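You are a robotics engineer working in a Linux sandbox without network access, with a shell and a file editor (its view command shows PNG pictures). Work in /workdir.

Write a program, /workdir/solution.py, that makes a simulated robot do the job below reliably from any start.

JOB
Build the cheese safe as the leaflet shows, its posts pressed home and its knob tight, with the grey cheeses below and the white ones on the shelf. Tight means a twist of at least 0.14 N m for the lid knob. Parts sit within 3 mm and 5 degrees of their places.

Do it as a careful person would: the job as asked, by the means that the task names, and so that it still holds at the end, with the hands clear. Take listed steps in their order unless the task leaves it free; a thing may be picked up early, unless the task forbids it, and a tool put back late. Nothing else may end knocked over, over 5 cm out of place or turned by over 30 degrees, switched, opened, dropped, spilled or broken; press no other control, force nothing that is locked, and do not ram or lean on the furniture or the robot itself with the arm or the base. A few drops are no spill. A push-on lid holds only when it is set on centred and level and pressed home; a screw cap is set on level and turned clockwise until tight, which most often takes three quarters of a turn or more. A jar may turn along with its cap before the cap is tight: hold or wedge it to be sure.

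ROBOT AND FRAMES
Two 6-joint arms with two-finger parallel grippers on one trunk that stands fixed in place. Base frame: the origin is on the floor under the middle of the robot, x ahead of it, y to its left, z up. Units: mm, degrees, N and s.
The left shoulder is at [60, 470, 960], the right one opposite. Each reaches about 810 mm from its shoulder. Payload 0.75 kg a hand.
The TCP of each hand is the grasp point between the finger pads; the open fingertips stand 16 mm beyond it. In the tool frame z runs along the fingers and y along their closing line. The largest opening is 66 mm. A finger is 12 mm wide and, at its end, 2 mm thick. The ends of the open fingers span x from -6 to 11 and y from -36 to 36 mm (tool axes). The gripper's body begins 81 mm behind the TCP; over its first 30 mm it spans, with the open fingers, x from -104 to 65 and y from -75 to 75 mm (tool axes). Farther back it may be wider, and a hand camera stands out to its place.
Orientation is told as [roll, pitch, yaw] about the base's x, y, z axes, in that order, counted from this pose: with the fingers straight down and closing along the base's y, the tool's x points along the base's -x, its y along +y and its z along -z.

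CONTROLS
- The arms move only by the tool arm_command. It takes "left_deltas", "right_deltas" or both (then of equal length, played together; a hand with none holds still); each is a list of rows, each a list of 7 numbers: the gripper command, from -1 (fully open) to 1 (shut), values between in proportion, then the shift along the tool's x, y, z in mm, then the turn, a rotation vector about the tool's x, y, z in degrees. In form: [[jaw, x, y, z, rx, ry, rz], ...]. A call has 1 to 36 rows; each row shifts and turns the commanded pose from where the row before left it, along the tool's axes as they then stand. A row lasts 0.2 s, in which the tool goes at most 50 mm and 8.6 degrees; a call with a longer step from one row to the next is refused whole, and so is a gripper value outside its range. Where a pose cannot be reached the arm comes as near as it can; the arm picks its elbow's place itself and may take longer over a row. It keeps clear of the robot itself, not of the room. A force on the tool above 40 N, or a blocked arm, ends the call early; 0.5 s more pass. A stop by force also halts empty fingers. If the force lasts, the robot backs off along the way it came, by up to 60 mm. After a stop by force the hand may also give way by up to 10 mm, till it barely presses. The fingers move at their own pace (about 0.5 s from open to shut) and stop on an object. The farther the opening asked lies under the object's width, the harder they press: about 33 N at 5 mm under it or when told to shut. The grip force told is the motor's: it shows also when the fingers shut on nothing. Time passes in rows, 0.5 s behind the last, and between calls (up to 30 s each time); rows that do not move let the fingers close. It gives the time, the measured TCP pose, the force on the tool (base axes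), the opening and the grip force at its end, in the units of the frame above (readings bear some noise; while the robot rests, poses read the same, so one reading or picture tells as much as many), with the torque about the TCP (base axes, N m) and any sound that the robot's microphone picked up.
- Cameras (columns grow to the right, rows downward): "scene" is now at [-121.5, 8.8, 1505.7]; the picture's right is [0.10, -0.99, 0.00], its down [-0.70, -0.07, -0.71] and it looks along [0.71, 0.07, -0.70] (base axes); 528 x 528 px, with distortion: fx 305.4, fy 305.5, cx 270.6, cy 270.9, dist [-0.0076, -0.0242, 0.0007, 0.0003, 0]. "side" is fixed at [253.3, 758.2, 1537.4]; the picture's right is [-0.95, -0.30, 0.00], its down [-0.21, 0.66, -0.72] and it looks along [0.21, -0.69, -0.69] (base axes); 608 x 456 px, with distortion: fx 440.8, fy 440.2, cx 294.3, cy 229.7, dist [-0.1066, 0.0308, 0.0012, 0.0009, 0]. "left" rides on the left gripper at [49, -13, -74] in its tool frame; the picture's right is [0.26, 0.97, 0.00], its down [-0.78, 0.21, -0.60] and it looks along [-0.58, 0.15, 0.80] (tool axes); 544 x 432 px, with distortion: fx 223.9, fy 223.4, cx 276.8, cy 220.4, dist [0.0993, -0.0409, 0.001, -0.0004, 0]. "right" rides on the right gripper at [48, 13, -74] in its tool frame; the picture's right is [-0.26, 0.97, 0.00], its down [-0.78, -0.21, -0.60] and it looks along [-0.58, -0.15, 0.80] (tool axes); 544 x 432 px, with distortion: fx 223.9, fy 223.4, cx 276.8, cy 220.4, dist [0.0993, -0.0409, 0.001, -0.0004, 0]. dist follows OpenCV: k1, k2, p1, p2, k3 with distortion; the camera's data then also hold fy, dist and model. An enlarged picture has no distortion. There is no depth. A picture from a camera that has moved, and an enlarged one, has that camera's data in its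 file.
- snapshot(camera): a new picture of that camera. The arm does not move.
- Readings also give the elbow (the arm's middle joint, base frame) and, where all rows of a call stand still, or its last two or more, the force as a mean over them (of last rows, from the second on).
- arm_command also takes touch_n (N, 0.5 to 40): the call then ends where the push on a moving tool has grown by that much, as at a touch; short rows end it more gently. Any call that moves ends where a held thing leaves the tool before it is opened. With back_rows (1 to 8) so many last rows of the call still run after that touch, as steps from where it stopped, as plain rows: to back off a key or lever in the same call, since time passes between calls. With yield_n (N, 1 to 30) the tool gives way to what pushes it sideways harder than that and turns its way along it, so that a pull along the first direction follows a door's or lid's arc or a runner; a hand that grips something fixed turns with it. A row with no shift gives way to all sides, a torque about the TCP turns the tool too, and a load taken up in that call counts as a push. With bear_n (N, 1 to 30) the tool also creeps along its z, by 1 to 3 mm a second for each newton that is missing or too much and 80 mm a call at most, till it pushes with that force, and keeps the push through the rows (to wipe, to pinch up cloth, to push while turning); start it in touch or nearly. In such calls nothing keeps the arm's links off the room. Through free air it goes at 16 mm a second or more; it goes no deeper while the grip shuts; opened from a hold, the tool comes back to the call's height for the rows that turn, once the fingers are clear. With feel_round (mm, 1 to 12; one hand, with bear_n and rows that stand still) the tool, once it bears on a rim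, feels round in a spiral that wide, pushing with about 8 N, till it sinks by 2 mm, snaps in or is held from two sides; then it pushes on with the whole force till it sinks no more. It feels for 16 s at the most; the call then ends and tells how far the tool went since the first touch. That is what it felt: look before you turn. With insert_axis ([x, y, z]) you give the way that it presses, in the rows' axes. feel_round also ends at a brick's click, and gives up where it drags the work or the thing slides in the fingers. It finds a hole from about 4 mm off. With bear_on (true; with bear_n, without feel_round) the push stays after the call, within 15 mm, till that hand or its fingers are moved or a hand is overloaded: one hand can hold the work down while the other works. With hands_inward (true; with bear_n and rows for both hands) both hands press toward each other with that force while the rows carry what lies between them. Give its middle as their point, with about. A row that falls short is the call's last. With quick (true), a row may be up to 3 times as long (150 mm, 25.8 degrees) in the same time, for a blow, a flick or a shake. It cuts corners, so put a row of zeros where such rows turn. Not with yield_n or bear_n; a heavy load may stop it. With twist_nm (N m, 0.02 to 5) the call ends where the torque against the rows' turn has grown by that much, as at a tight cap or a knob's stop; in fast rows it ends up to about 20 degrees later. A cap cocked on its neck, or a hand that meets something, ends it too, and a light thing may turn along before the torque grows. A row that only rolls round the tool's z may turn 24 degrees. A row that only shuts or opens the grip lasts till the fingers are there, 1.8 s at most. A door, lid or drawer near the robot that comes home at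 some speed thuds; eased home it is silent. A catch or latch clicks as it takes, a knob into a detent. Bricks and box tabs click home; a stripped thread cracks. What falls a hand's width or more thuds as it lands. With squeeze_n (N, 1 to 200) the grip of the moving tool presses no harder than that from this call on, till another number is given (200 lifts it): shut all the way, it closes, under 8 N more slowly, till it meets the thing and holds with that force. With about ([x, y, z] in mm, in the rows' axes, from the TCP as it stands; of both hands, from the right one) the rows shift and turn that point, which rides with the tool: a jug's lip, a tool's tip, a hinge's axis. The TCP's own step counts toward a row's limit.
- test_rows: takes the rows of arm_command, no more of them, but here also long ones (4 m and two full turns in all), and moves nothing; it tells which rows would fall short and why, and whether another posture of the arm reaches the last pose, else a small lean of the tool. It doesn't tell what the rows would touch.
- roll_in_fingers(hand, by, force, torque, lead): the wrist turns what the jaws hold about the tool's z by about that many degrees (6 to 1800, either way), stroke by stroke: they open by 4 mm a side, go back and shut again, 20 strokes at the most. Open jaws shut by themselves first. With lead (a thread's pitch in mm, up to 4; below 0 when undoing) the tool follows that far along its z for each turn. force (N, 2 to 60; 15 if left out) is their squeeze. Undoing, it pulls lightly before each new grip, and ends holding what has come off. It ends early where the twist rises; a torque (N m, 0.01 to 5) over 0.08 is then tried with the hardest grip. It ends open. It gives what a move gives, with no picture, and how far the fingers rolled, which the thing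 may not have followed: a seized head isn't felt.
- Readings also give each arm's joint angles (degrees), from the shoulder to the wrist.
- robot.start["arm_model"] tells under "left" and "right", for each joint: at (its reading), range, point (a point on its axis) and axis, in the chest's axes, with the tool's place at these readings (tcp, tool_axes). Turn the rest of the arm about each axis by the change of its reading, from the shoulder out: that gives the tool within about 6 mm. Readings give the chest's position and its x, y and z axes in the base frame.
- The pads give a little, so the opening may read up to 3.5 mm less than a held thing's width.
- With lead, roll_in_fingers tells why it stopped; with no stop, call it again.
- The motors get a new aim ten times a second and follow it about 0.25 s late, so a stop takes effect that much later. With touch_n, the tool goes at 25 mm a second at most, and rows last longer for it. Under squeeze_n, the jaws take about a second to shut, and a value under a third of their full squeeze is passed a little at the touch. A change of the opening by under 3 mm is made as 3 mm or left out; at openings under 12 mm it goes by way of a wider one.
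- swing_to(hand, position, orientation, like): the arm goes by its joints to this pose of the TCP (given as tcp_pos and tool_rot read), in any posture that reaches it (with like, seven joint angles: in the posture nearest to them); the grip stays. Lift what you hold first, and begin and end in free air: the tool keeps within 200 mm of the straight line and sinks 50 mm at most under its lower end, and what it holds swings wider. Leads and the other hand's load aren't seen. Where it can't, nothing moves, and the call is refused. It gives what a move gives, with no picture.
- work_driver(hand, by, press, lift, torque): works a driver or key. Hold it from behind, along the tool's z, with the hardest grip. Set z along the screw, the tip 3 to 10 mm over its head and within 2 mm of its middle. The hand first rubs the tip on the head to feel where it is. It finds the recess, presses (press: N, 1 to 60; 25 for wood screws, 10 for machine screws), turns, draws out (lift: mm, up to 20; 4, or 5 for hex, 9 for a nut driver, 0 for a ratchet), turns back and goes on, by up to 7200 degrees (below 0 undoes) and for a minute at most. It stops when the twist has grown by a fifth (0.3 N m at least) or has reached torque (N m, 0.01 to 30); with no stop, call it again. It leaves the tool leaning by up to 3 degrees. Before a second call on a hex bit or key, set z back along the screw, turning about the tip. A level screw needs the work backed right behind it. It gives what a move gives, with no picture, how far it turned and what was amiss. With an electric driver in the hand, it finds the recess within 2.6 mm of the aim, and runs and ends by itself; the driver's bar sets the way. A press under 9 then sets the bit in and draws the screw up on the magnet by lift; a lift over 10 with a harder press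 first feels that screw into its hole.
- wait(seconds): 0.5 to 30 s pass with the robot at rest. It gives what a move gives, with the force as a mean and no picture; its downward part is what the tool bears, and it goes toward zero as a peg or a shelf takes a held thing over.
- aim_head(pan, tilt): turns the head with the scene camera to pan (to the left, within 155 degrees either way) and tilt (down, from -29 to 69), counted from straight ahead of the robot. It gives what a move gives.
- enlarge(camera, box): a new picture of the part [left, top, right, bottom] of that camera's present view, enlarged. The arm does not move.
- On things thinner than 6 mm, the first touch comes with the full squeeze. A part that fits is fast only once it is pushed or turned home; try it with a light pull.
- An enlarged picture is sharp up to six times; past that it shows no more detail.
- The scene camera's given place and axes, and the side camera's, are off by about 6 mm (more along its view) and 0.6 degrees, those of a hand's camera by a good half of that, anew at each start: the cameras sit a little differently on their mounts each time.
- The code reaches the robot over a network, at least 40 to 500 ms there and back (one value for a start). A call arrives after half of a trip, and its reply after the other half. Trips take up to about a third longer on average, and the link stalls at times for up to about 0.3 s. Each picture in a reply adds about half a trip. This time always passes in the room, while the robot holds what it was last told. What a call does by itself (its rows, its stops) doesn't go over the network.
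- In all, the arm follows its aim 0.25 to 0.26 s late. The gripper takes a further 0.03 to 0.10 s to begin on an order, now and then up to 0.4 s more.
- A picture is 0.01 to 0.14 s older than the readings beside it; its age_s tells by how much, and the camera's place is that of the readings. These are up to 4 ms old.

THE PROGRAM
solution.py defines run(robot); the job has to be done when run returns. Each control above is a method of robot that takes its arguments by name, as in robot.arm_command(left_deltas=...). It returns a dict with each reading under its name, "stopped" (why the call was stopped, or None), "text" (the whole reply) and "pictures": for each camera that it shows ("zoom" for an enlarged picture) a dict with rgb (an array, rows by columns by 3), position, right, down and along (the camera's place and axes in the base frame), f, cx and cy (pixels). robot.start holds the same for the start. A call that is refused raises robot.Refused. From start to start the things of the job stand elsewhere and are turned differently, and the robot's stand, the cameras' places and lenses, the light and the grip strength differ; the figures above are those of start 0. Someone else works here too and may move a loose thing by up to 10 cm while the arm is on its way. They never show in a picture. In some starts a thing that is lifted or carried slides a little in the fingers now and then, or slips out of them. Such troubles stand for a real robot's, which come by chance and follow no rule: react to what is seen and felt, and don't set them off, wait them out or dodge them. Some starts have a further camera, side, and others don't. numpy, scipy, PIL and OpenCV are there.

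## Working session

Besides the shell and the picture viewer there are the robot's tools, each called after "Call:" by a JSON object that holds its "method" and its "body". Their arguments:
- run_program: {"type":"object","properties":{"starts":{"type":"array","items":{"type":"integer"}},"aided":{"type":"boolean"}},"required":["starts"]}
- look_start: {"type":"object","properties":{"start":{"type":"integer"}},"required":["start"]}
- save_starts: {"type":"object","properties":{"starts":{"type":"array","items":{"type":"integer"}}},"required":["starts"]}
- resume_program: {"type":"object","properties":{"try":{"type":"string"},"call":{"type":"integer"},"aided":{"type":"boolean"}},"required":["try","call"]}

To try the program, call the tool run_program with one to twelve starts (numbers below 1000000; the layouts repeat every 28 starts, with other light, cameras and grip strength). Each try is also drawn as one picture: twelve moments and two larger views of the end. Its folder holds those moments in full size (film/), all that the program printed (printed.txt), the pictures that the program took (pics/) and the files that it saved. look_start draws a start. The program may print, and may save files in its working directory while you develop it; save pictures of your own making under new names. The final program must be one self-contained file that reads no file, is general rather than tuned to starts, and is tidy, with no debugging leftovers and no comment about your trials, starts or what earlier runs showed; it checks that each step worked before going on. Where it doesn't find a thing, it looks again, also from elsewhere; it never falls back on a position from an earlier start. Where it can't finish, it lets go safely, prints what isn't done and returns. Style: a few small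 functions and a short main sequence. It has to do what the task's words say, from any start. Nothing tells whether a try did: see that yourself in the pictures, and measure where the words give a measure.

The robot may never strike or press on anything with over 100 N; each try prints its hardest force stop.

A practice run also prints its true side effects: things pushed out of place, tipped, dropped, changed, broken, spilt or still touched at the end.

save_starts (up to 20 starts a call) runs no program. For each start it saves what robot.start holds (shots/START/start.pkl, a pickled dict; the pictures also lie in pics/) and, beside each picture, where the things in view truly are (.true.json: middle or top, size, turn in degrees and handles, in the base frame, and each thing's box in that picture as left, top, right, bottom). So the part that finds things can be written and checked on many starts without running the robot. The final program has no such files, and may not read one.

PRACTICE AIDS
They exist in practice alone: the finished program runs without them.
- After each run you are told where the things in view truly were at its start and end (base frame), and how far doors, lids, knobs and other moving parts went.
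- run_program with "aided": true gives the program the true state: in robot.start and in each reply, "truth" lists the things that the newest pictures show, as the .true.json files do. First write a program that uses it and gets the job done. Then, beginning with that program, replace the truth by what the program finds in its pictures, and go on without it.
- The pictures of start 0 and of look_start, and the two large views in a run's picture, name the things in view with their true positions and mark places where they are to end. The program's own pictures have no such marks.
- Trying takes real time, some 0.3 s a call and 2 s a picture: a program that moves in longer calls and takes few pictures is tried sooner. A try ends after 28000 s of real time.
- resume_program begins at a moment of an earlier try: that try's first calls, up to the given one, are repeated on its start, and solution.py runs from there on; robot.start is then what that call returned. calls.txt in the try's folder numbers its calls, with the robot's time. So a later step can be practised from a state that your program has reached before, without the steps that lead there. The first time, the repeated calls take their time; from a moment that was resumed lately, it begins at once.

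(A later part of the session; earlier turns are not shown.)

View /tmp/m.png

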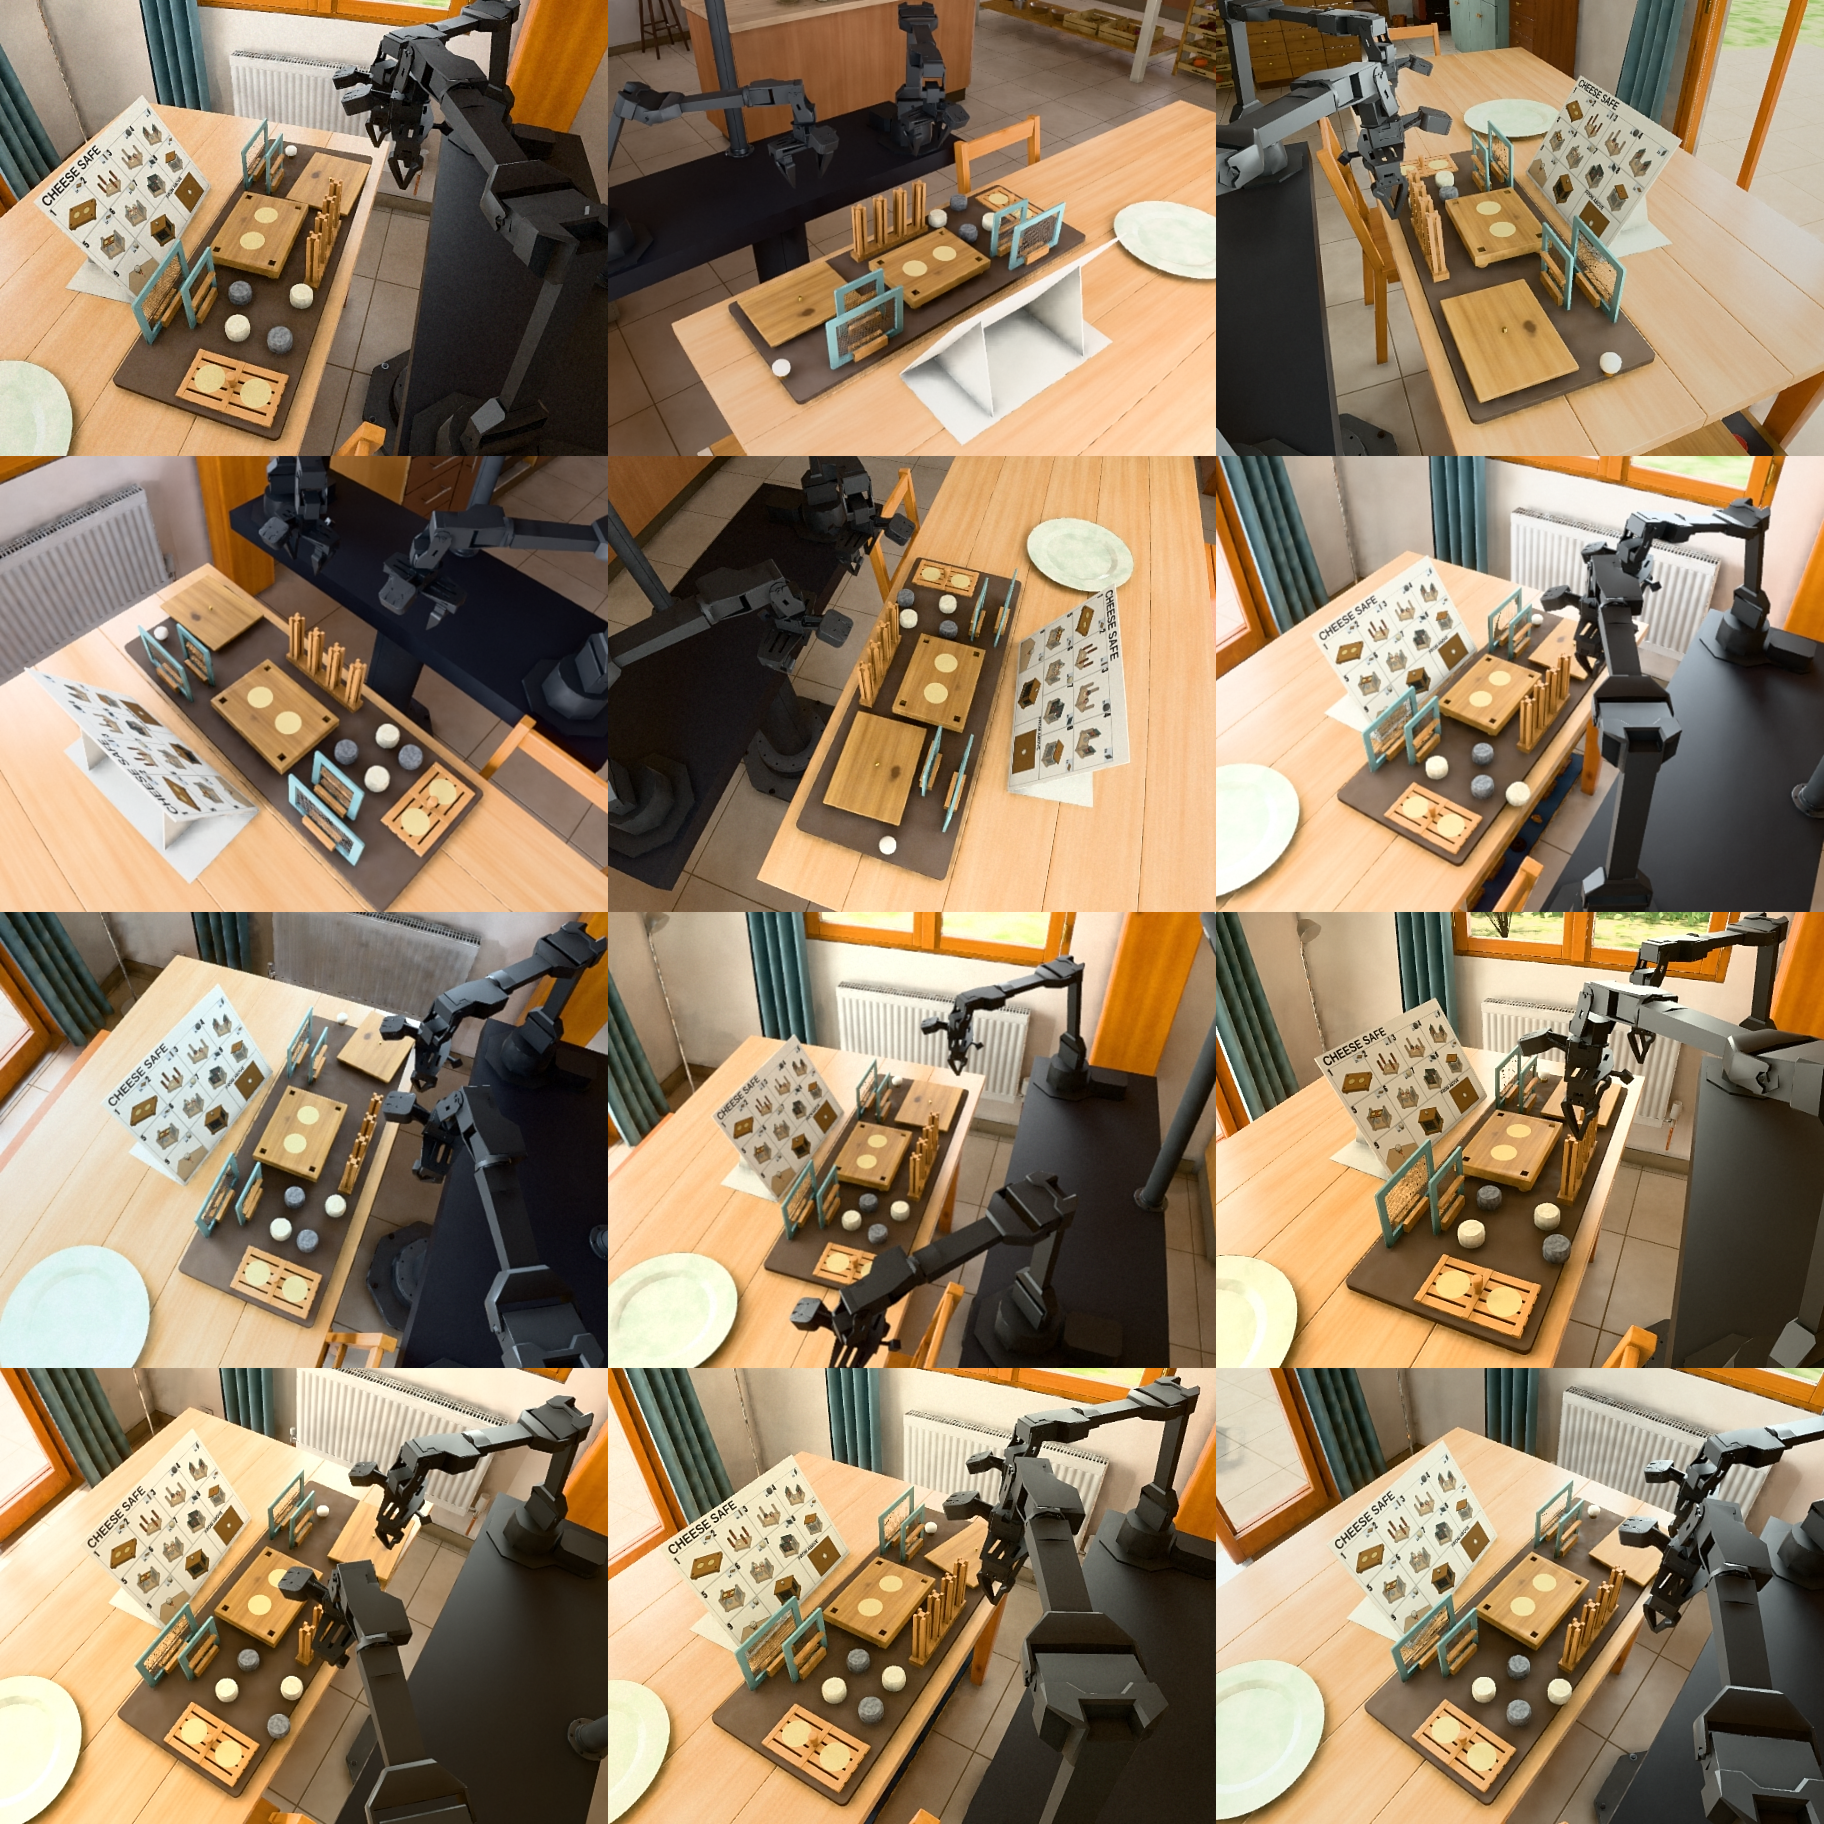

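```bash
cd /workdir; cat > solution.py <<'E'
import numpy as np, cv2, pickle
from scipy.spatial.transform import Rotation as Rot
R0=np.diag([-1.,1,-1])
def rot(rpy): return Rot.from_euler('xyz',rpy,degrees=True).as_matrix()@R0
def run(robot):
    s=robot.start
    print([k for k in dir(robot) if not k.startswith('_')])
    r=robot.swing_to(hand='left',position=[250,520,1150],orientation=[0,0,0])
    print(r['text'])
    r=robot.swing_to(hand='right',position=[250,-420,1150],orientation=[0,0,0])
    print(r['text'])
    r=robot.aim_head(pan=5,tilt=44); print(r['text'], list(r['pictures']))
    r=robot.snapshot(camera='scene'); print(r['text'], r.keys())
    for b in ([205,155,335,255],[205,165,270,210],[260,165,325,210],[205,200,270,250],[260,200,325,250],[220,250,320,335],[120,220,230,330],[310,225,420,350]):
        r=robot.enlarge(camera='scene',box=b); print(r['text'],{k:(v if k!='rgb' else v.shape) for k,v in r['pictures']['zoom'].items()})
    for b in ([30,90,215,300],[200,170,360,300],[125,230,230,350],[170,340,300,430],[235,110,380,220]):
        r=robot.enlarge(camera='side',box=b)
    r=robot.arm_command(left_deltas=[[-1,0,0,0,0,0,0]]); print(r['text'],list(r['pictures']),r.keys())
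    print(r.get('truth'))
E
```

```text
(no output)
```

Call:
{"method": "run_program", "body": {"starts": [0], "aided": true}}

```text
start 0: the program ran to its end; ended at 7 s after 18 calls; force stops 0; side effects: none; picture: runs/003_start0/film.png
truly, at the start (base frame, mm): cheese safe base middle [560.0, 80.0, 805.0], turned -90.0 degrees; end panel middle [596.0, 300.0, 848.0], turned -90.0 degrees; long panel middle [665.0, 330.0, 848.0], turned -90.0 degrees; end panel middle [596.0, -140.0, 848.0], turned -90.0 degrees; long panel middle [665.0, -170.0, 848.0], turned -90.0 degrees; slatted shelf middle [475.0, 445.0, 805.0], turned 0.0 degrees; grey goat cheese middle [538.0, 254.0, 800.0], turned -178.0 degrees; grey goat cheese middle [422.0, 335.0, 800.0], turned -90.0 degrees; white goat cheese middle [414.0, 222.0, 800.0], turned 175.0 degrees; white goat cheese middle [510.0, 335.0, 800.0], turned -90.0 degrees; cheese safe lid middle [454.0, -175.0, 797.0], turned -95.0 degrees; corner post middle [405.0, 170.0, 857.0], turned 180.0 degrees; corner post middle [405.0, 110.0, 857.0], turned 180.0 degrees; corner post middle [405.0, 50.0, 857.0], turned 180.0 degrees; corner post middle [405.0, -10.0, 857.0], turned 180.0 degrees; lid knob middle [597.0, -270.0, 802.0], turned 153.0 degrees
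truly, at the end (base frame, mm): cheese safe base middle [560.0, 80.0, 805.0], turned -90.0 degrees; end panel middle [596.0, 300.0, 848.0], turned -90.0 degrees; long panel middle [665.0, 330.0, 848.0], turned -90.0 degrees; end panel middle [596.0, -140.0, 848.0], turned -90.0 degrees; long panel middle [665.0, -170.0, 848.0], turned -90.0 degrees; slatted shelf middle [475.0, 445.0, 805.0], turned 0.0 degrees; grey goat cheese middle [538.0, 254.0, 800.0], turned -178.0 degrees; grey goat cheese middle [422.0, 335.0, 800.0], turned -90.0 degrees; white goat cheese middle [414.0, 222.0, 800.0], turned 175.0 degrees; white goat cheese middle [510.0, 335.0, 800.0], turned -90.0 degrees; cheese safe lid middle [454.0, -175.0, 797.0], turned -95.0 degrees; corner post middle [405.0, 170.0, 857.0], turned 180.0 degrees; corner post middle [405.0, 110.0, 857.0], turned 180.0 degrees; corner post middle [405.0, 50.0, 857.0], turned 180.0 degrees; corner post middle [405.0, -10.0, 857.0], turned 180.0 degrees; lid knob middle [597.0, -270.0, 802.0], turned 153.0 degrees
ue', 'right_opening', 'right_grasp_force', 'right_joint angles', 'right_elbow', "left joints allow a turn about the tool's z of", 'chest position', 'chest axes', 'head pan, tilt', 'truth', 'pictures'])
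[{'name': 'cheese safe base', 'centre': [560.0, 80.0, 805.0], 'size': [230.0, 170.0, 42.0], 'yaw': -90.0, 'tilt': 0, 'foot_top_z': [784.0, 826.0]}, {'name': 'end panel', 'centre': [596.0, 300.0, 848.0], 'size': [116.0, 15.0, 128.0], 'yaw': -90.0, 'tilt': 2, 'foot_top_z': [784.0, 912.0]}, {'name': 'long panel', 'centre': [665.0, 330.0, 848.0], 'size': [176.0, 6.0, 128.0], 'yaw': -90.0, 'tilt': 0, 'foot_top_z': [784.0, 912.0]}, {'name': 'end panel', 'centre': [596.0, -140.0, 848.0], 'size': [116.0, 15.0, 128.0], 'yaw': -90.0, 'tilt': 2, 'foot_top_z': [784.0, 912.0]}, {'name': 'long panel', 'centre': [665.0, -170.0, 848.0], 'size': [176.0, 6.0, 128.0], 'yaw': -90.0, 'tilt': 0, 'foot_top_z': [784.0, 912.0]}, {'name': 'slatted shelf', 'centre': [475.0, 445.0, 805.0], 'size': [181.0, 101.0, 42.0], 'yaw': 0.0, 'tilt': 0, 'foot_top_z': [784.0, 826.0]}, {'name': 'grey goat cheese', 'centre': [538.0, 254.0, 800.0], 'size': [49.0, 49.0, 32.0], 'yaw': -178.0, 'tilt': 0, 'foot_top_z': [784.0, 816.0]}, {'name': 'grey goat cheese', 'centre': [422.0, 335.0, 800.0], 'size': [49.0, 49.0, 32.0], 'yaw': -90.0, 'tilt': 0, 'foot_top_z': [784.0, 816.0]}, {'name': 'white goat cheese', 'centre': [414.0, 222.0, 800.0], 'size': [49.0, 49.0, 32.0], 'yaw': 175.0, 'tilt': 0, 'foot_top_z': [784.0, 816.0]}, {'name': 'white goat cheese', 'centre': [510.0, 335.0, 800.0], 'size': [49.0, 49.0, 32.0], 'yaw': -90.0, 'tilt': 0, 'foot_top_z': [784.0, 816.0]}, {'name': 'cheese safe lid', 'centre': [454.0, -175.0, 797.0], 'size': [230.0, 170.0, 26.0], 'yaw': -95.0, 'tilt': 0, 'foot_top_z': [784.0, 810.0]}, {'name': 'corner post', 'centre': [405.0, 170.0, 857.0], 'size': [24.0, 24.0, 146.0], 'yaw': 180.0, 'tilt': 0, 'foot_top_z': [784.0, 930.0]}, {'name': 'corner post', 'centre': [405.0, 110.0, 857.0], 'size': [24.0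, 24.0, 146.0], 'yaw': 180.0, 'tilt': 0, 'foot_top_z': [784.0, 930.0]}, {'name': 'corner post', 'centre': [405.0, 50.0, 857.0], 'size': [24.0, 24.0, 146.0], 'yaw': 180.0, 'tilt': 0, 'foot_top_z': [784.0, 930.0]}, {'name': 'corner post', 'centre': [405.0, -10.0, 857.0], 'size': [24.0, 24.0, 146.0], 'yaw': 180.0, 'tilt': 0, 'foot_top_z': [784.0, 930.0]}, {'name': 'lid knob', 'centre': [597.0, -270.0, 802.0], 'size': [34.0, 34.0, 36.0], 'yaw': 153.0, 'tilt': 0, 'foot_top_z': [784.0, 820.0]}]
```

```bash
cd /workdir; ls runs runs/003_start0 runs/003_start0/*; cat runs/003_start0/printed.txt | cut -c1-600 | head -150; cat runs/003_start0/calls.txt
```

```text
runs/003_start0/calls.txt
runs/003_start0/film.png
runs/003_start0/printed.txt
runs/003_start0/solution.py

runs:
003_start0

runs/003_start0:
calls.txt
film
film.png
pics
printed.txt
solution.py

runs/003_start0/film:
00_0s.png
01_0s.png
02_0s.png
03_5s.png
04_5s.png
05_5s.png
06_5s.png
07_5s.png
08_5s.png
09_7s.png
10_7s.png
11_7s.png

runs/003_start0/pics:
000_left.json
000_left.png
000_right.json
000_right.png
000_scene.json
000_scene.png
000_side.json
000_side.png
004_scene.json
004_scene.png
005_zoom.json
005_zoom.png
006_zoom.json
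006_zoom.png
007_zoom.json
007_zoom.png
008_zoom.json
008_zoom.png
009_zoom.json
009_zoom.png
010_zoom.json
010_zoom.png
011_zoom.json
011_zoom.png
012_zoom.json
012_zoom.png
013_zoom.json
013_zoom.png
014_zoom.json
014_zoom.png
015_zoom.json
015_zoom.png
016_zoom.json
016_zoom.png
017_zoom.json
017_zoom.png
['Refused', 'start']
clock: 2.2
left_tcp_pos: [252.5, 520.2, 1148.0]
left_tool_rot: [0.1, 0.5, -0.1]
left_ft_force: [2.0, -0.7, 1.8]
left_torque: [0.0, -0.02, 0.04]
left_opening: 65.9
left_grasp_force: 0.0
left_joint angles: [-14.4, -27.2, 0.0, 99.0, -0.2, 108.7, -14.7]
left_elbow: [-21.2, 449.0, 1254.1]
right_tcp_pos: [336.4, -105.6, 1016.2]
right_tool_rot: [-1.0, 0.8, 0.2]
right_ft_force: [-0.8, 0.4, 0.1]
right_torque: [-0.02, -0.02, 0.01]
right_opening: 65.9
right_grasp_force: 0.0
right_joint angles: [52.8, 20.7, 0.0, 70.0, 0.1, 90.6, 52.5]
right_elbow: [157.9, -341.1, 1220.0]
chest position: [0.2, 0.0, 959.9]
chest axes: [[1.0, 0.0, 0.0], [0.0, 1.0, 0.0], [0.0, 0.0, 1.0]]
head pan, tilt: [5.9, 44.4]
clock: 3.9
left_tcp_pos: [252.3, 520.1, 1147.8]
left_tool_rot: [0.0, 0.6, -0.2]
left_ft_force: [1.1, -0.8, 1.7]
left_torque: [0.02, -0.02, 0.01]
left_opening: 65.9
left_grasp_force: 0.2
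left_joint angles: [-14.4, -27.2, 0.0, 99.1, -0.2, 108.8, -14.7]
left_elbow: [-22.0, 449.0, 1253.9]
right_tcp_pos: [251.6, -417.6, 1147.6]
right_tool_rot: [0.0, 0.4, 0.4]
right_ft_force: [0.3, 0.8, 1.3]
right_torque: [0.0, -0.02, -0.06]
right_opening: 65.9
right_grasp_force: 0.1
right_joint angles: [15.1, -27.3, 0.0, 99.2, 0.2, 108.6, 14.7]
right_elbow: [-22.1, -492.1, 1253.9]
chest position: [0.2, 0.0, 959.9]
chest axes: [[1.0, -0.0001, 0.0], [0.0001, 1.0, 0.0], [0.0, 0.0, 1.0]]
head pan, tilt: [5.9, 44.4]
clock: 5.0
left_tcp_pos: [252.2, 520.2, 1147.7]
left_tool_rot: [0.0, 0.6, -0.2]
left_ft_force: [0.5, -0.4, 1.8]
left_torque: [0.02, -0.03, 0.04]
left_opening: 65.9
left_grasp_force: 0.0
left_joint angles: [-14.4, -27.2, 0.0, 99.1, -0.2, 108.8, -14.7]
left_elbow: [-22.0, 449.0, 1253.9]
right_tcp_pos: [250.8, -418.7, 1147.2]
right_tool_rot: [0.0, 0.6, 0.4]
right_ft_force: [0.4, 0.7, 0.7]
right_torque: [0.01, -0.01, 0.03]
right_opening: 65.9
right_grasp_force: 0.0
right_joint angles: [15.0, -27.4, 0.0, 99.3, 0.2, 108.8, 14.6]
right_elbow: [-22.1, -492.1, 1253.9]
chest position: [0.2, 0.0, 959.9]
chest axes: [[1.0, 0.0, 0.0], [0.0, 1.0, 0.0], [0.0, 0.0, 1.0]]
head pan, tilt: [5.1, 44.0] []
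taken dict_keys(['stopped', 'text', 'taken', 'truth', 'pictures'])
4.05 times; it has an f, cx and cy of its own {'position': array([-121. ,    7.7, 1506.4]), 'right': array([ 0.0884, -0.9961,  0.    ]), 'down': array([-0.6924, -0.0615, -0.7189]), 'along': array([ 0.716 ,  0.0636, -0.6952]), 'f': 1237.1, 'cx': 266.4, 'cy': 531.5, 'age_s': 0.037, 'rgb': (528, 528, 3)}
8.10 times; it has an f, cx and cy of its own {'position': array([-121. ,    7.7, 1506.4]), 'right': array([ 0.0884, -0.9961,  0.    ]), 'down': array([-0.6924, -0.0615, -0.7189]), 'along': array([ 0.716 ,  0.0636, -0.6952]), 'f': 2472.5, 'cx': 532.5, 'cy': 940.3, 'age_s': 0.037, 'rgb': (528, 528, 3)}
8.11 times; it has an f, cx and cy of its own {'position': array([-121. ,    7.7, 1506.4]), 'right': array([ 0.0884, -0.9961,  0.    ]), 'down': array([-0.6924, -0.0615, -0.7189]), 'along': array([ 0.716 ,  0.0636, -0.6952]), 'f': 2476.0, 'cx': 85.7, 'cy': 941.4, 'age_s': 0.04, 'rgb': (528, 528, 3)}
8.11 times; it has an f, cx and cy of its own {'position': array([-121. ,    7.7, 1506.4]), 'right': array([ 0.0884, -0.9961,  0.    ]), 'down': array([-0.6924, -0.0615, -0.7189]), 'along': array([ 0.716 ,  0.0636, -0.6951]), 'f': 2476.0, 'cx': 532.5, 'cy': 636.3, 'age_s': 0.043, 'rgb': (528, 528, 3)}
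8.12 times; it has an f, cx and cy of its own {'position': array([-121. ,    7.7, 1506.4]), 'right': array([ 0.0884, -0.9961,  0.    ]), 'down': array([-0.6924, -0.0615, -0.7189]), 'along': array([ 0.7161,  0.0636, -0.6951]), 'f': 2479.7, 'cx': 85.9, 'cy': 636.9, 'age_s': 0.033, 'rgb': (528, 528, 3)}
5.28 times; it has an f, cx and cy of its own {'position': array([-121. ,    7.7, 1506.4]), 'right': array([ 0.0884, -0.9961,  0.    ]), 'down': array([-0.6924, -0.0615, -0.7189]), 'along': array([ 0.7161,  0.0636, -0.6951]), 'f': 1611.0, 'cx': 267.1, 'cy': 150.0, 'age_s': 0.046, 'rgb': (528, 528, 3)}
4.77 times; it has an f, cx and cy of its own {'position': array([-121. ,    7.7, 1506.4]), 'right': array([ 0.0884, -0.9961,  0.    ]), 'down': array([-0.6924, -0.0615, -0.7189]), 'along': array([ 0.7161,  0.0636, -0.6951]), 'f': 1456.9, 'cx': 721.8, 'cy': 244.5, 'age_s': 0.026, 'rgb': (528, 528, 3)}
4.21 times; it has an f, cx and cy of its own {'position': array([-121. ,    7.7, 1506.4]), 'right': array([ 0.0884, -0.9961,  0.    ]), 'down': array([-0.6924, -0.0615, -0.7189]), 'along': array([ 0.7161,  0.0636, -0.6951]), 'f': 1285.6, 'cx': -134.8, 'cy': 194.0, 'age_s': 0.039, 'rgb': (528, 528, 3)}
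clock: 6.8
left_tcp_pos: [252.0, 520.2, 1147.5]
left_tool_rot: [0.0, 0.6, -0.2]
left_ft_force: [1.0, -0.1, 1.7]
left_mean force: [1.25, -0.18, 1.22]
left_torque: [0.03, -0.01, 0.02]
left_opening: 65.9
left_grasp_force: 0.0
left_joint angles: [-14.5, -27.2, 0.0, 99.1, -0.2, 108.8, -14.7]
left_elbow: [-22.0, 449.0, 1253.9]
right_tcp_pos: [250.7, -418.8, 1147.2]
right_tool_rot: [0.0, 0.6, 0.4]
right_ft_force: [0.9, 0.4, 0.5]
right_mean force: [0.9, 0.45, 0.56]
right_torque: [0.05, -0.01, 0.01]
right_opening: 65.9
right_grasp_force: 0.1
right_joint angles: [15.0, -27.4, 0.0, 99.3, 0.2, 108.8, 14.6]
right_elbow: [-22.1, -492.1, 1253.9]
left joints allow a turn about the tool's z of: [160.0, -190.0]
chest position: [0.2, 0.0, 959.9]
chest axes: [[1.0, 0.0, 0.0], [0.0, 1.0, 0.0], [0.0, 0.0, 1.0]]
head pan, tilt: [5.1, 44.0] [] dict_keys(['stopped', 'text', 'clock', 'left_tcp_pos', 'left_tool_rot', 'left_ft_force', 'left_mean force', 'left_torque', 'left_opening', 'left_grasp_force', 'left_joint angles', 'left_elbow', 'right_tcp_pos', 'right_tool_rot', 'right_ft_force', 'right_mean force', 'right_torque', 'right_opening', 'right_grasp_force', 'right_joint angles', 'right_elbow', "left joints allow a turn about the tool's z of", 'chest position', 'chest axes', 'head pan, tilt', 'truth', 'pictures'])
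[{'name': 'cheese safe base', 'centre': [560.0, 80.0, 805.0], 'size': [230.0, 170.0, 42.0], 'yaw': -90.0, 'tilt': 0, 'foot_top_z': [784.0, 826.0]}, {'name': 'end panel', 'centre': [596.0, 300.0, 848.0], 'size': [116.0, 15.0, 128.0], 'yaw': -90.0, 'tilt': 2, 'foot_top_z': [784.0, 912.0]}, {'name': 'long panel', 'centre': [665.0, 330.0, 848.0], 'size': [176.0, 6.0, 128.0], 'yaw': -90.0, 'tilt': 0, 'foot_top_z': [784.0, 912.0]}, {'name': 'end panel', 'centre': [596.0, -140.0, 848.0], 'size': [116.0, 15.0, 128.0], 'yaw': -90.0, 'tilt': 2, 'foot_top_z': [784.0, 912.0]}, {'name': 'long panel', 'cent
1 2.2 s swing_to
2 3.9 s swing_to
3 5.0 s aim_head
4 5.0 s snapshot
5 5.1 s enlarge
6 5.2 s enlarge
7 5.3 s enlarge
8 5.3 s enlarge
9 5.4 s enlarge
10 5.5 s enlarge
11 5.6 s enlarge
12 5.7 s enlarge
13 5.8 s enlarge
14 5.8 s enlarge
15 5.9 s enlarge
16 6.0 s enlarge
17 6.1 s enlarge
18 6.8 s arm_command
```

```bash
cd /workdir; cat > mont.py <<'E'
import sys, cv2, numpy as np
def mont(files, cols, out='/tmp/m.png', scale=1.0, label=True):
    ims=[cv2.imread(f) if isinstance(f,str) else f for f in files]
    h=max(i.shape[0] for i in ims); w=max(i.shape[1] for i in ims)
    rows=(len(ims)+cols-1)//cols
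    M=np.zeros((rows*h,cols*w,3),np.uint8)
    for k,i in enumerate(ims):
        i=i.copy()
        if label and isinstance(files[k],str): cv2.putText(i,files[k].split('/')[-1][:-4],(4,16),0,0.55,(255,0,255),1,cv2.LINE_AA)
        M[(k//cols)*h:(k//cols)*h+i.shape[0],(k%cols)*w:(k%cols)*w+i.shape[1]]=i
    if scale!=1: M=cv2.resize(M,None,fx=scale,fy=scale,interpolation=cv2.INTER_AREA if scale<1 else cv2.INTER_CUBIC)
    cv2.imwrite(out,M)
if __name__=='__main__':
    mont(sys.argv[3:],int(sys.argv[1]),scale=float(sys.argv[2]))
E
cd runs/003_start0/pics; python3 /workdir/mont.py 2 1.3 006_zoom.png 007_zoom.png 008_zoom.png 009_zoom.png; cp /tmp/m.png /tmp/m1.png;  python3 /workdir/mont.py 3 1 010_zoom.png 011_zoom.png 012_zoom.png 014_zoom.png 015_zoom.png 016_zoom.png
```

```text
(no output)
```

View /tmp/m1.png

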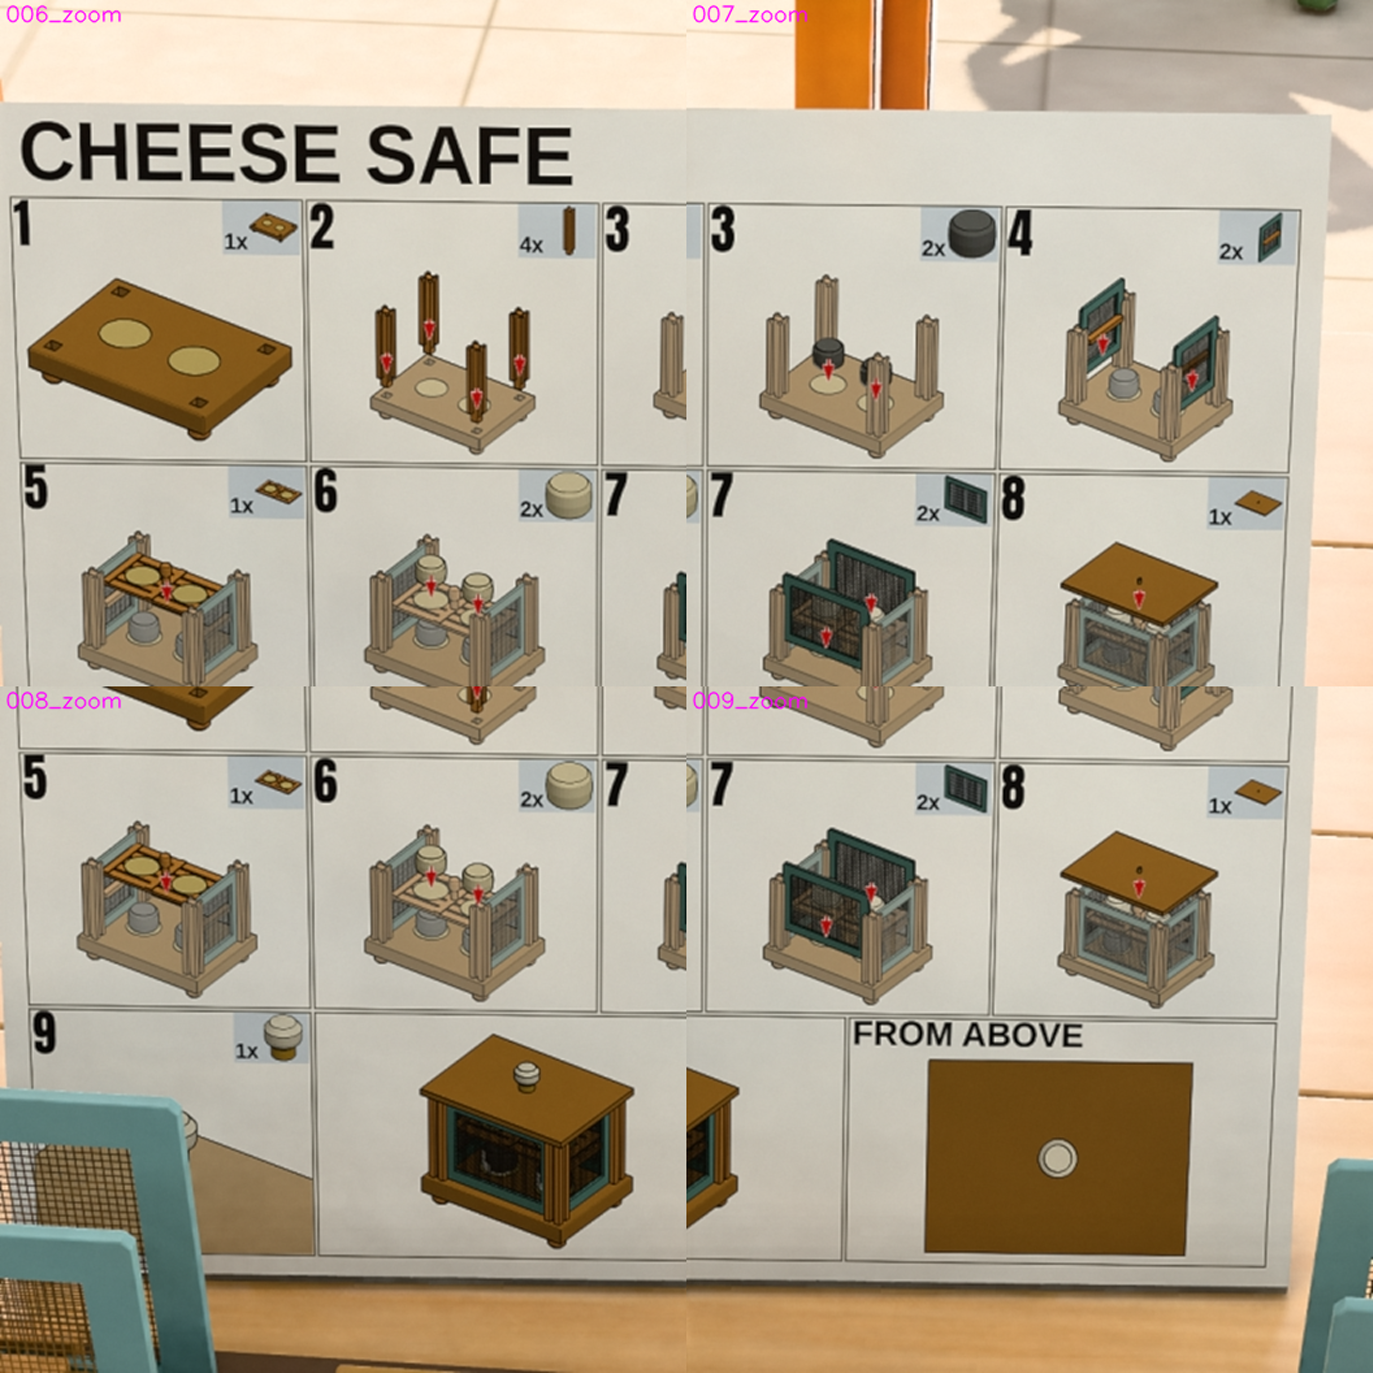

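View /tmp/m.png

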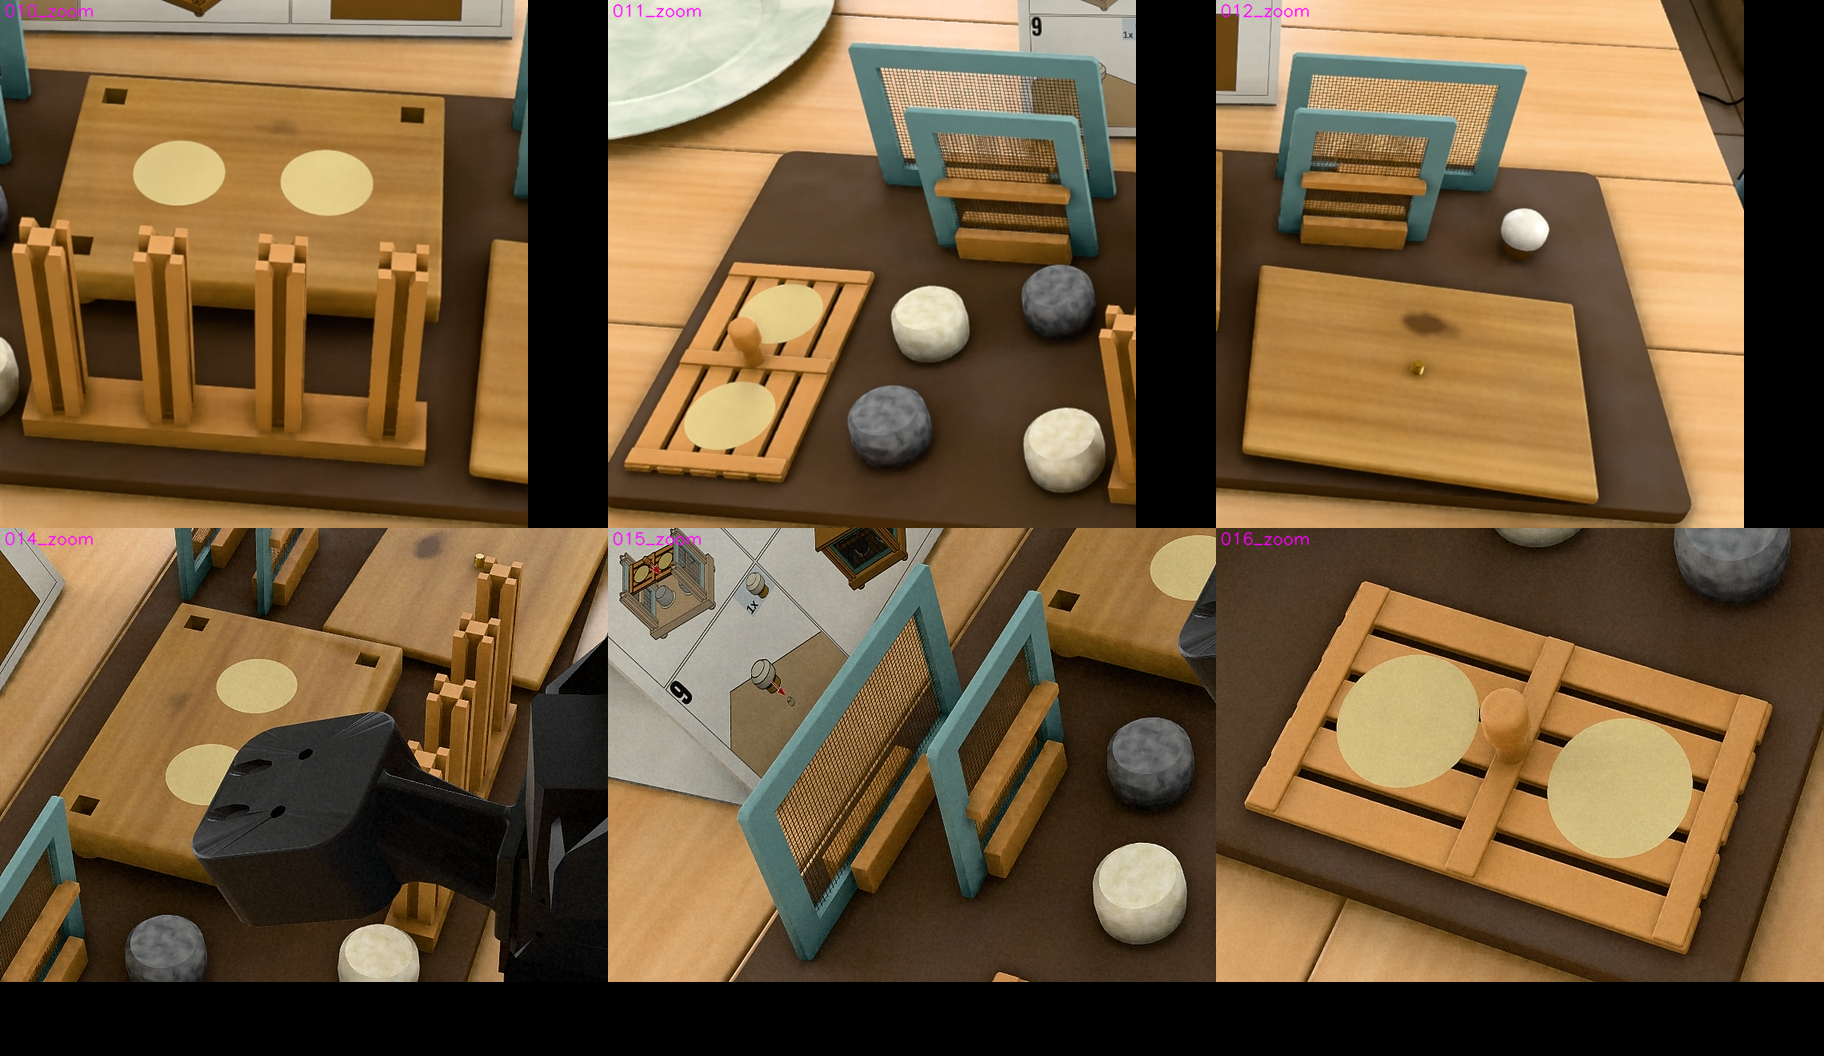

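```bash
cd /workdir; mkdir -p dev; cat > dev/ex.py <<'E'
import numpy as np, cv2, pickle, time
from scipy.spatial.transform import Rotation as Rot
np.set_printoptions(precision=1,suppress=True,linewidth=200)
R0=np.diag([-1.,1,-1])
def rot(rpy): return Rot.from_euler('xyz',rpy,degrees=True).as_matrix()@R0
def rpy(R): return Rot.from_matrix(R@R0).as_euler('xyz',degrees=True)
def tool(az,tilt,roll=0):
    return Rot.from_euler('ZY',[az,-tilt],degrees=True).as_matrix()@R0@Rot.from_euler('z',roll,degrees=True).as_matrix()
class Arm:
    def __init__(s,robot,side):
        s.r=robot; s.side=side; s.jaw=-1; s.upd(robot.start); s.cp,s.cR=s.p,s.R
    def upd(s,r):
        s.last=r; s.p=np.array(r[s.side+'_tcp_pos']); s.R=rot(r[s.side+'_tool_rot']); s.q=r[s.side+'_joint angles']; s.F=np.array(r[s.side+'_ft_force'])
    def show(s,tag=''):
        r=s.last
        print(tag,s.side,'t',r['clock'],'p',s.p,'err',s.p-s.cp,np.degrees(Rot.from_matrix(s.R@s.cR.T).as_rotvec()),'q',s.q,'F',s.F,'T',r[s.side+'_torque'],'op',r[s.side+'_opening'],r[s.side+'_grasp_force'],r['stopped'])
    def swing(s,p,R):
        s.upd(s.r.swing_to(hand=s.side,position=list(map(float,p)),orientation=list(map(float,rpy(R))))); s.cp,s.cR=np.array(p,float),R; s.show('swing')
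    def go(s,p,R=None,step=30,jaw=None,still=1,**kw):
        if jaw is not None: s.jaw=jaw
        p=np.array(p,float); R=s.cR if R is None else R
        rv=Rot.from_matrix(s.cR.T@R).as_rotvec()
        n=max(1,int(np.ceil(max(np.linalg.norm(p-s.cp)/step,np.degrees(np.linalg.norm(rv))/7))))
        rows=[];Rc=s.cR
        for i in range(n):
            rows.append([s.jaw,*map(float,Rc.T@(p-s.cp)/n),*map(float,np.degrees(rv)/n)]); Rc=Rc@Rot.from_rotvec(rv/n).as_matrix()
        rows+=[[s.jaw,0,0,0,0,0,0]]*still
        s.upd(s.r.arm_command(**{s.side+'_deltas':rows},**kw)); s.cp,s.cR=p,R; s.show('go')
        return s.last
def zoom_at(robot,cam,pic,P,mag):
    d=np.array(P)-pic['position']; u=pic['cx']+pic['f']*(d@pic['right'])/(d@pic['along']); v=pic['cy']+pic['f']*(d@pic['down'])/(d@pic['along'])
    h,w=pic['rgb'].shape[:2]; a,b=w/mag/2,h/mag/2
    u=np.clip(u,a,w-a);v=np.clip(v,b,h-b)
    return robot.enlarge(camera=cam,box=[float(u-a),float(v-b),float(u+a),float(v+b)])['pictures']['zoom']
E
cat dev/ex.py > solution.py; cat >> solution.py <<'E'
def run(robot):
    L=Arm(robot,'left');R=Arm(robot,'right')
    R.swing([250,-420,1150],tool(0,0))
    L.swing([300,400,1100],tool(0,0))
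    L.go([400,300,1050])
    L.go([430,200,1000],tool(-30,20))
    for k in range(3): L.go(L.cp)
    for d in ([1,0,0],[1,0,0],[1,0,0],[1,0,0],[-1,0,0],[-1,0,0],[-1,0,0],[-1,0,0],[0,1,0],[0,1,0],[0,1,0],[0,-1,0],[0,-1,0],[0,-1,0],[0,0,1],[0,0,1],[0,0,1],[0,0,1],[0,0,1],[0,0,-1],[0,0,-1],[0,0,-1],[0,0,-1]):
        L.go(L.cp+d)
    L.go([405,170,990],tool(-30,0))
    p=robot.snapshot(camera='left')['pictures']['left']
    zoom_at(robot,'left',p,[405,170,930],2); zoom_at(robot,'left',p,[405,170,930],5)
    zoom_at(robot,'left',p,[495,175,826],5)
    robot.enlarge(camera='side',box=[200,80,480,290])
    L.go([520,175,930],tool(-30,20))
    p=robot.snapshot(camera='left')['pictures']['left']
    zoom_at(robot,'left',p,[495,175,826],4)
    robot.enlarge(camera='side',box=[180,100,460,310])
    L.go([530,240,960],tool(-30,20))
    L.go([530,230,900],tool(-60,20),jaw=1)
    robot.snapshot(camera='left')
    L.go([580,215,900],tool(-60,20),jaw=1)
    L.go([540,212,840],tool(-60,20),step=15)
    robot.enlarge(camera='side',box=[160,150,360,300])
    print(L.last['truth'][0])
E
```

```text
(no output)
```

Call:
{"method": "run_program", "body": {"starts": [0], "aided": true}}

```text
start 0: the program ran to its end; ended at 42 s after 46 calls; force stops 0; side effects: safe end is still touched; picture: runs/004_start0/film.png
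truly, at the start (base frame, mm): cheese safe base middle [560.0, 80.0, 805.0], turned -90.0 degrees; end panel middle [596.0, 300.0, 848.0], turned -90.0 degrees; long panel middle [665.0, 330.0, 848.0], turned -90.0 degrees; end panel middle [596.0, -140.0, 848.0], turned -90.0 degrees; long panel middle [665.0, -170.0, 848.0], turned -90.0 degrees; slatted shelf middle [475.0, 445.0, 805.0], turned 0.0 degrees; grey goat cheese middle [538.0, 254.0, 800.0], turned -178.0 degrees; grey goat cheese middle [422.0, 335.0, 800.0], turned -90.0 degrees; white goat cheese middle [414.0, 222.0, 800.0], turned 175.0 degrees; white goat cheese middle [510.0, 335.0, 800.0], turned -90.0 degrees; cheese safe lid middle [454.0, -175.0, 797.0], turned -95.0 degrees; corner post middle [405.0, 170.0, 857.0], turned 180.0 degrees; corner post middle [405.0, 110.0, 857.0], turned 180.0 degrees; corner post middle [405.0, 50.0, 857.0], turned 180.0 degrees; corner post middle [405.0, -10.0, 857.0], turned 180.0 degrees; lid knob middle [597.0, -270.0, 802.0], turned 153.0 degrees
truly, at the end (base frame, mm): cheese safe base middle [560.0, 80.0, 805.0], turned -90.0 degrees; end panel middle [592.0, 300.0, 847.0], turned -90.0 degrees; long panel middle [665.0, 330.0, 848.0], turned -90.0 degrees; end panel middle [596.0, -140.0, 848.0], turned -90.0 degrees; long panel middle [665.0, -170.0, 848.0], turned -90.0 degrees; slatted shelf middle [475.0, 445.0, 805.0], turned 0.0 degrees; grey goat cheese middle [538.0, 254.0, 800.0], turned -178.0 degrees; grey goat cheese middle [422.0, 335.0, 800.0], turned -90.0 degrees; white goat cheese middle [414.0, 222.0, 800.0], turned 175.0 degrees; white goat cheese middle [510.0, 335.0, 800.0], turned -90.0 degrees; cheese safe lid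 middle [454.0, -175.0, 797.0], turned -95.0 degrees; corner post middle [405.0, 170.0, 857.0], turned -180.0 degrees; corner post middle [405.0, 110.0, 857.0], turned -180.0 degrees; corner post middle [405.0, 50.0, 857.0], turned -180.0 degrees; corner post middle [405.0, -10.0, 857.0], turned -180.0 degrees; lid knob middle [597.0, -270.0, 802.0], turned 153.0 degrees
.8] T [-0.04, -0.01, -0.02] op 65.9 0.0 None
go left t 26.2 p [427.3 202.5 989.5] err [ -2.7   2.5 -13.5] [ 1.1  1.5 -0. ] q [37.1, 8.1, 0.0, 95.3, -2.7, 58.8, 8.0] F [-0.5  1.  -0.6] T [-0.03, 0.0, 0.01] op 65.9 0.1 None
go left t 27.1 p [427.1 202.8 989.7] err [ -2.9   2.8 -14.3] [ 1.2  1.6 -0. ] q [37.1, 8.0, 0.0, 95.3, -2.7, 58.9, 8.0] F [-1.3 -0.4 -0.9] T [-0.01, -0.02, 0.02] op 65.9 0.1 None
go left t 28.1 p [426.7 203.1 989.8] err [ -3.3   3.1 -15.2] [ 1.3  1.8 -0. ] q [37.1, 8.0, 0.0, 95.2, -2.7, 59.1, 8.0] F [-0.9 -0.1 -0.6] T [0.01, -0.02, -0.02] op 65.9 0.0 None
go left t 29.0 p [426.8 203.  990. ] err [ -3.2   3.  -14. ] [ 1.2  1.7 -0. ] q [37.1, 8.0, 0.0, 95.2, -2.7, 59.1, 8.0] F [-0.4  0.4  0.3] T [0.01, 0.03, -0.02] op 65.9 0.1 None
go left t 30.0 p [427.1 202.8 990.1] err [ -2.9   2.8 -12.9] [ 1.2  1.6 -0. ] q [37.1, 8.0, 0.0, 95.2, -2.7, 59.0, 8.0] F [-0.5  0.1 -0.7] T [-0.01, 0.02, -0.02] op 65.9 0.1 None
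go left t 30.9 p [427.4 202.5 990.4] err [ -2.6   2.5 -11.6] [ 1.1  1.5 -0. ] q [37.1, 8.0, 0.0, 95.1, -2.7, 58.9, 8.0] F [-0.8  0.7 -0.8] T [0.04, 0.02, -0.05] op 65.9 0.1 None
go left t 31.9 p [427.9 202.  990.7] err [ -2.1   2.  -10.3] [ 0.9  1.4 -0.1] q [37.1, 8.0, 0.0, 95.1, -2.7, 58.8, 8.0] F [-0.8 -0.7  0.5] T [0.04, 0.01, 0.0] op 65.9 0.0 None
go left t 33.2 p [403.  174.4 981.6] err [-2.   4.4 -8.4] [ 1.2  0.9 -0. ] q [40.9, 20.5, 0.0, 77.0, -0.3, 84.1, 10.8] F [-1.9  2.4 -0.9] T [0.02, -0.07, 0.01] op 65.9 0.1 None
go left t 35.4 p [516.8 176.2 921.1] err [-3.2  1.2 -8.9] [0.8 1.3 0. ] q [33.2, 27.9, 0.0, 78.9, -1.4, 54.8, 3.8] F [-0.9  0.7  0.3] T [0.02, 0.03, 0.03] op 65.9 0.0 None
go left t 37.0 p [529.9 240.1 941.7] err [ -0.1   0.1 -18.3] [0.9 1.9 0.2] q [25.5, 23.2, 0.0, 82.3, 1.7, 56.7, -5.0] F [ 3.2 -1.8 -0.3] T [0.0, -0.02, 0.01] op 65.9 0.0 None
go left t 38.7 p [525.4 230.9 891.6] err [-4.6  0.9 -8.4] [ 0.5  1.2 -0.2] q [22.7, 28.3, 0.0, 84.4, 14.9, 53.4, -44.8] F [-2.5  0.3  0.2] T [0.0, -0.04, 0.04] op 0.0 25.7 None
go left t 40.0 p [573.3 215.2 888.4] err [ -6.7   0.2 -11.6] [ 0.5  1.4 -0.5] q [22.1, 38.6, 0.0, 66.8, 14.1, 60.9, -43.7] F [-4.   1.4 -0.3] T [-0.02, -0.03, -0.03] op 0.0 26.0 None
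go left t 41.7 p [552.1 217.4 848. ] err [12.1  5.4  8. ] [ 0.  -2.  -0.1] q [23.2, 35.6, 0.0, 81.2, 15.4, 46.3, -46.3] F [ 6.3 -0.6 11.2] T [0.84, -0.24, -0.25] op 0.0 25.3 None
{'name': 'cheese safe base', 'centre': [560.0, 80.0, 805.0], 'size': [230.0, 170.0, 42.0], 'yaw': -90.0, 'tilt': 0, 'foot_top_z': [784.0, 826.0]}
```

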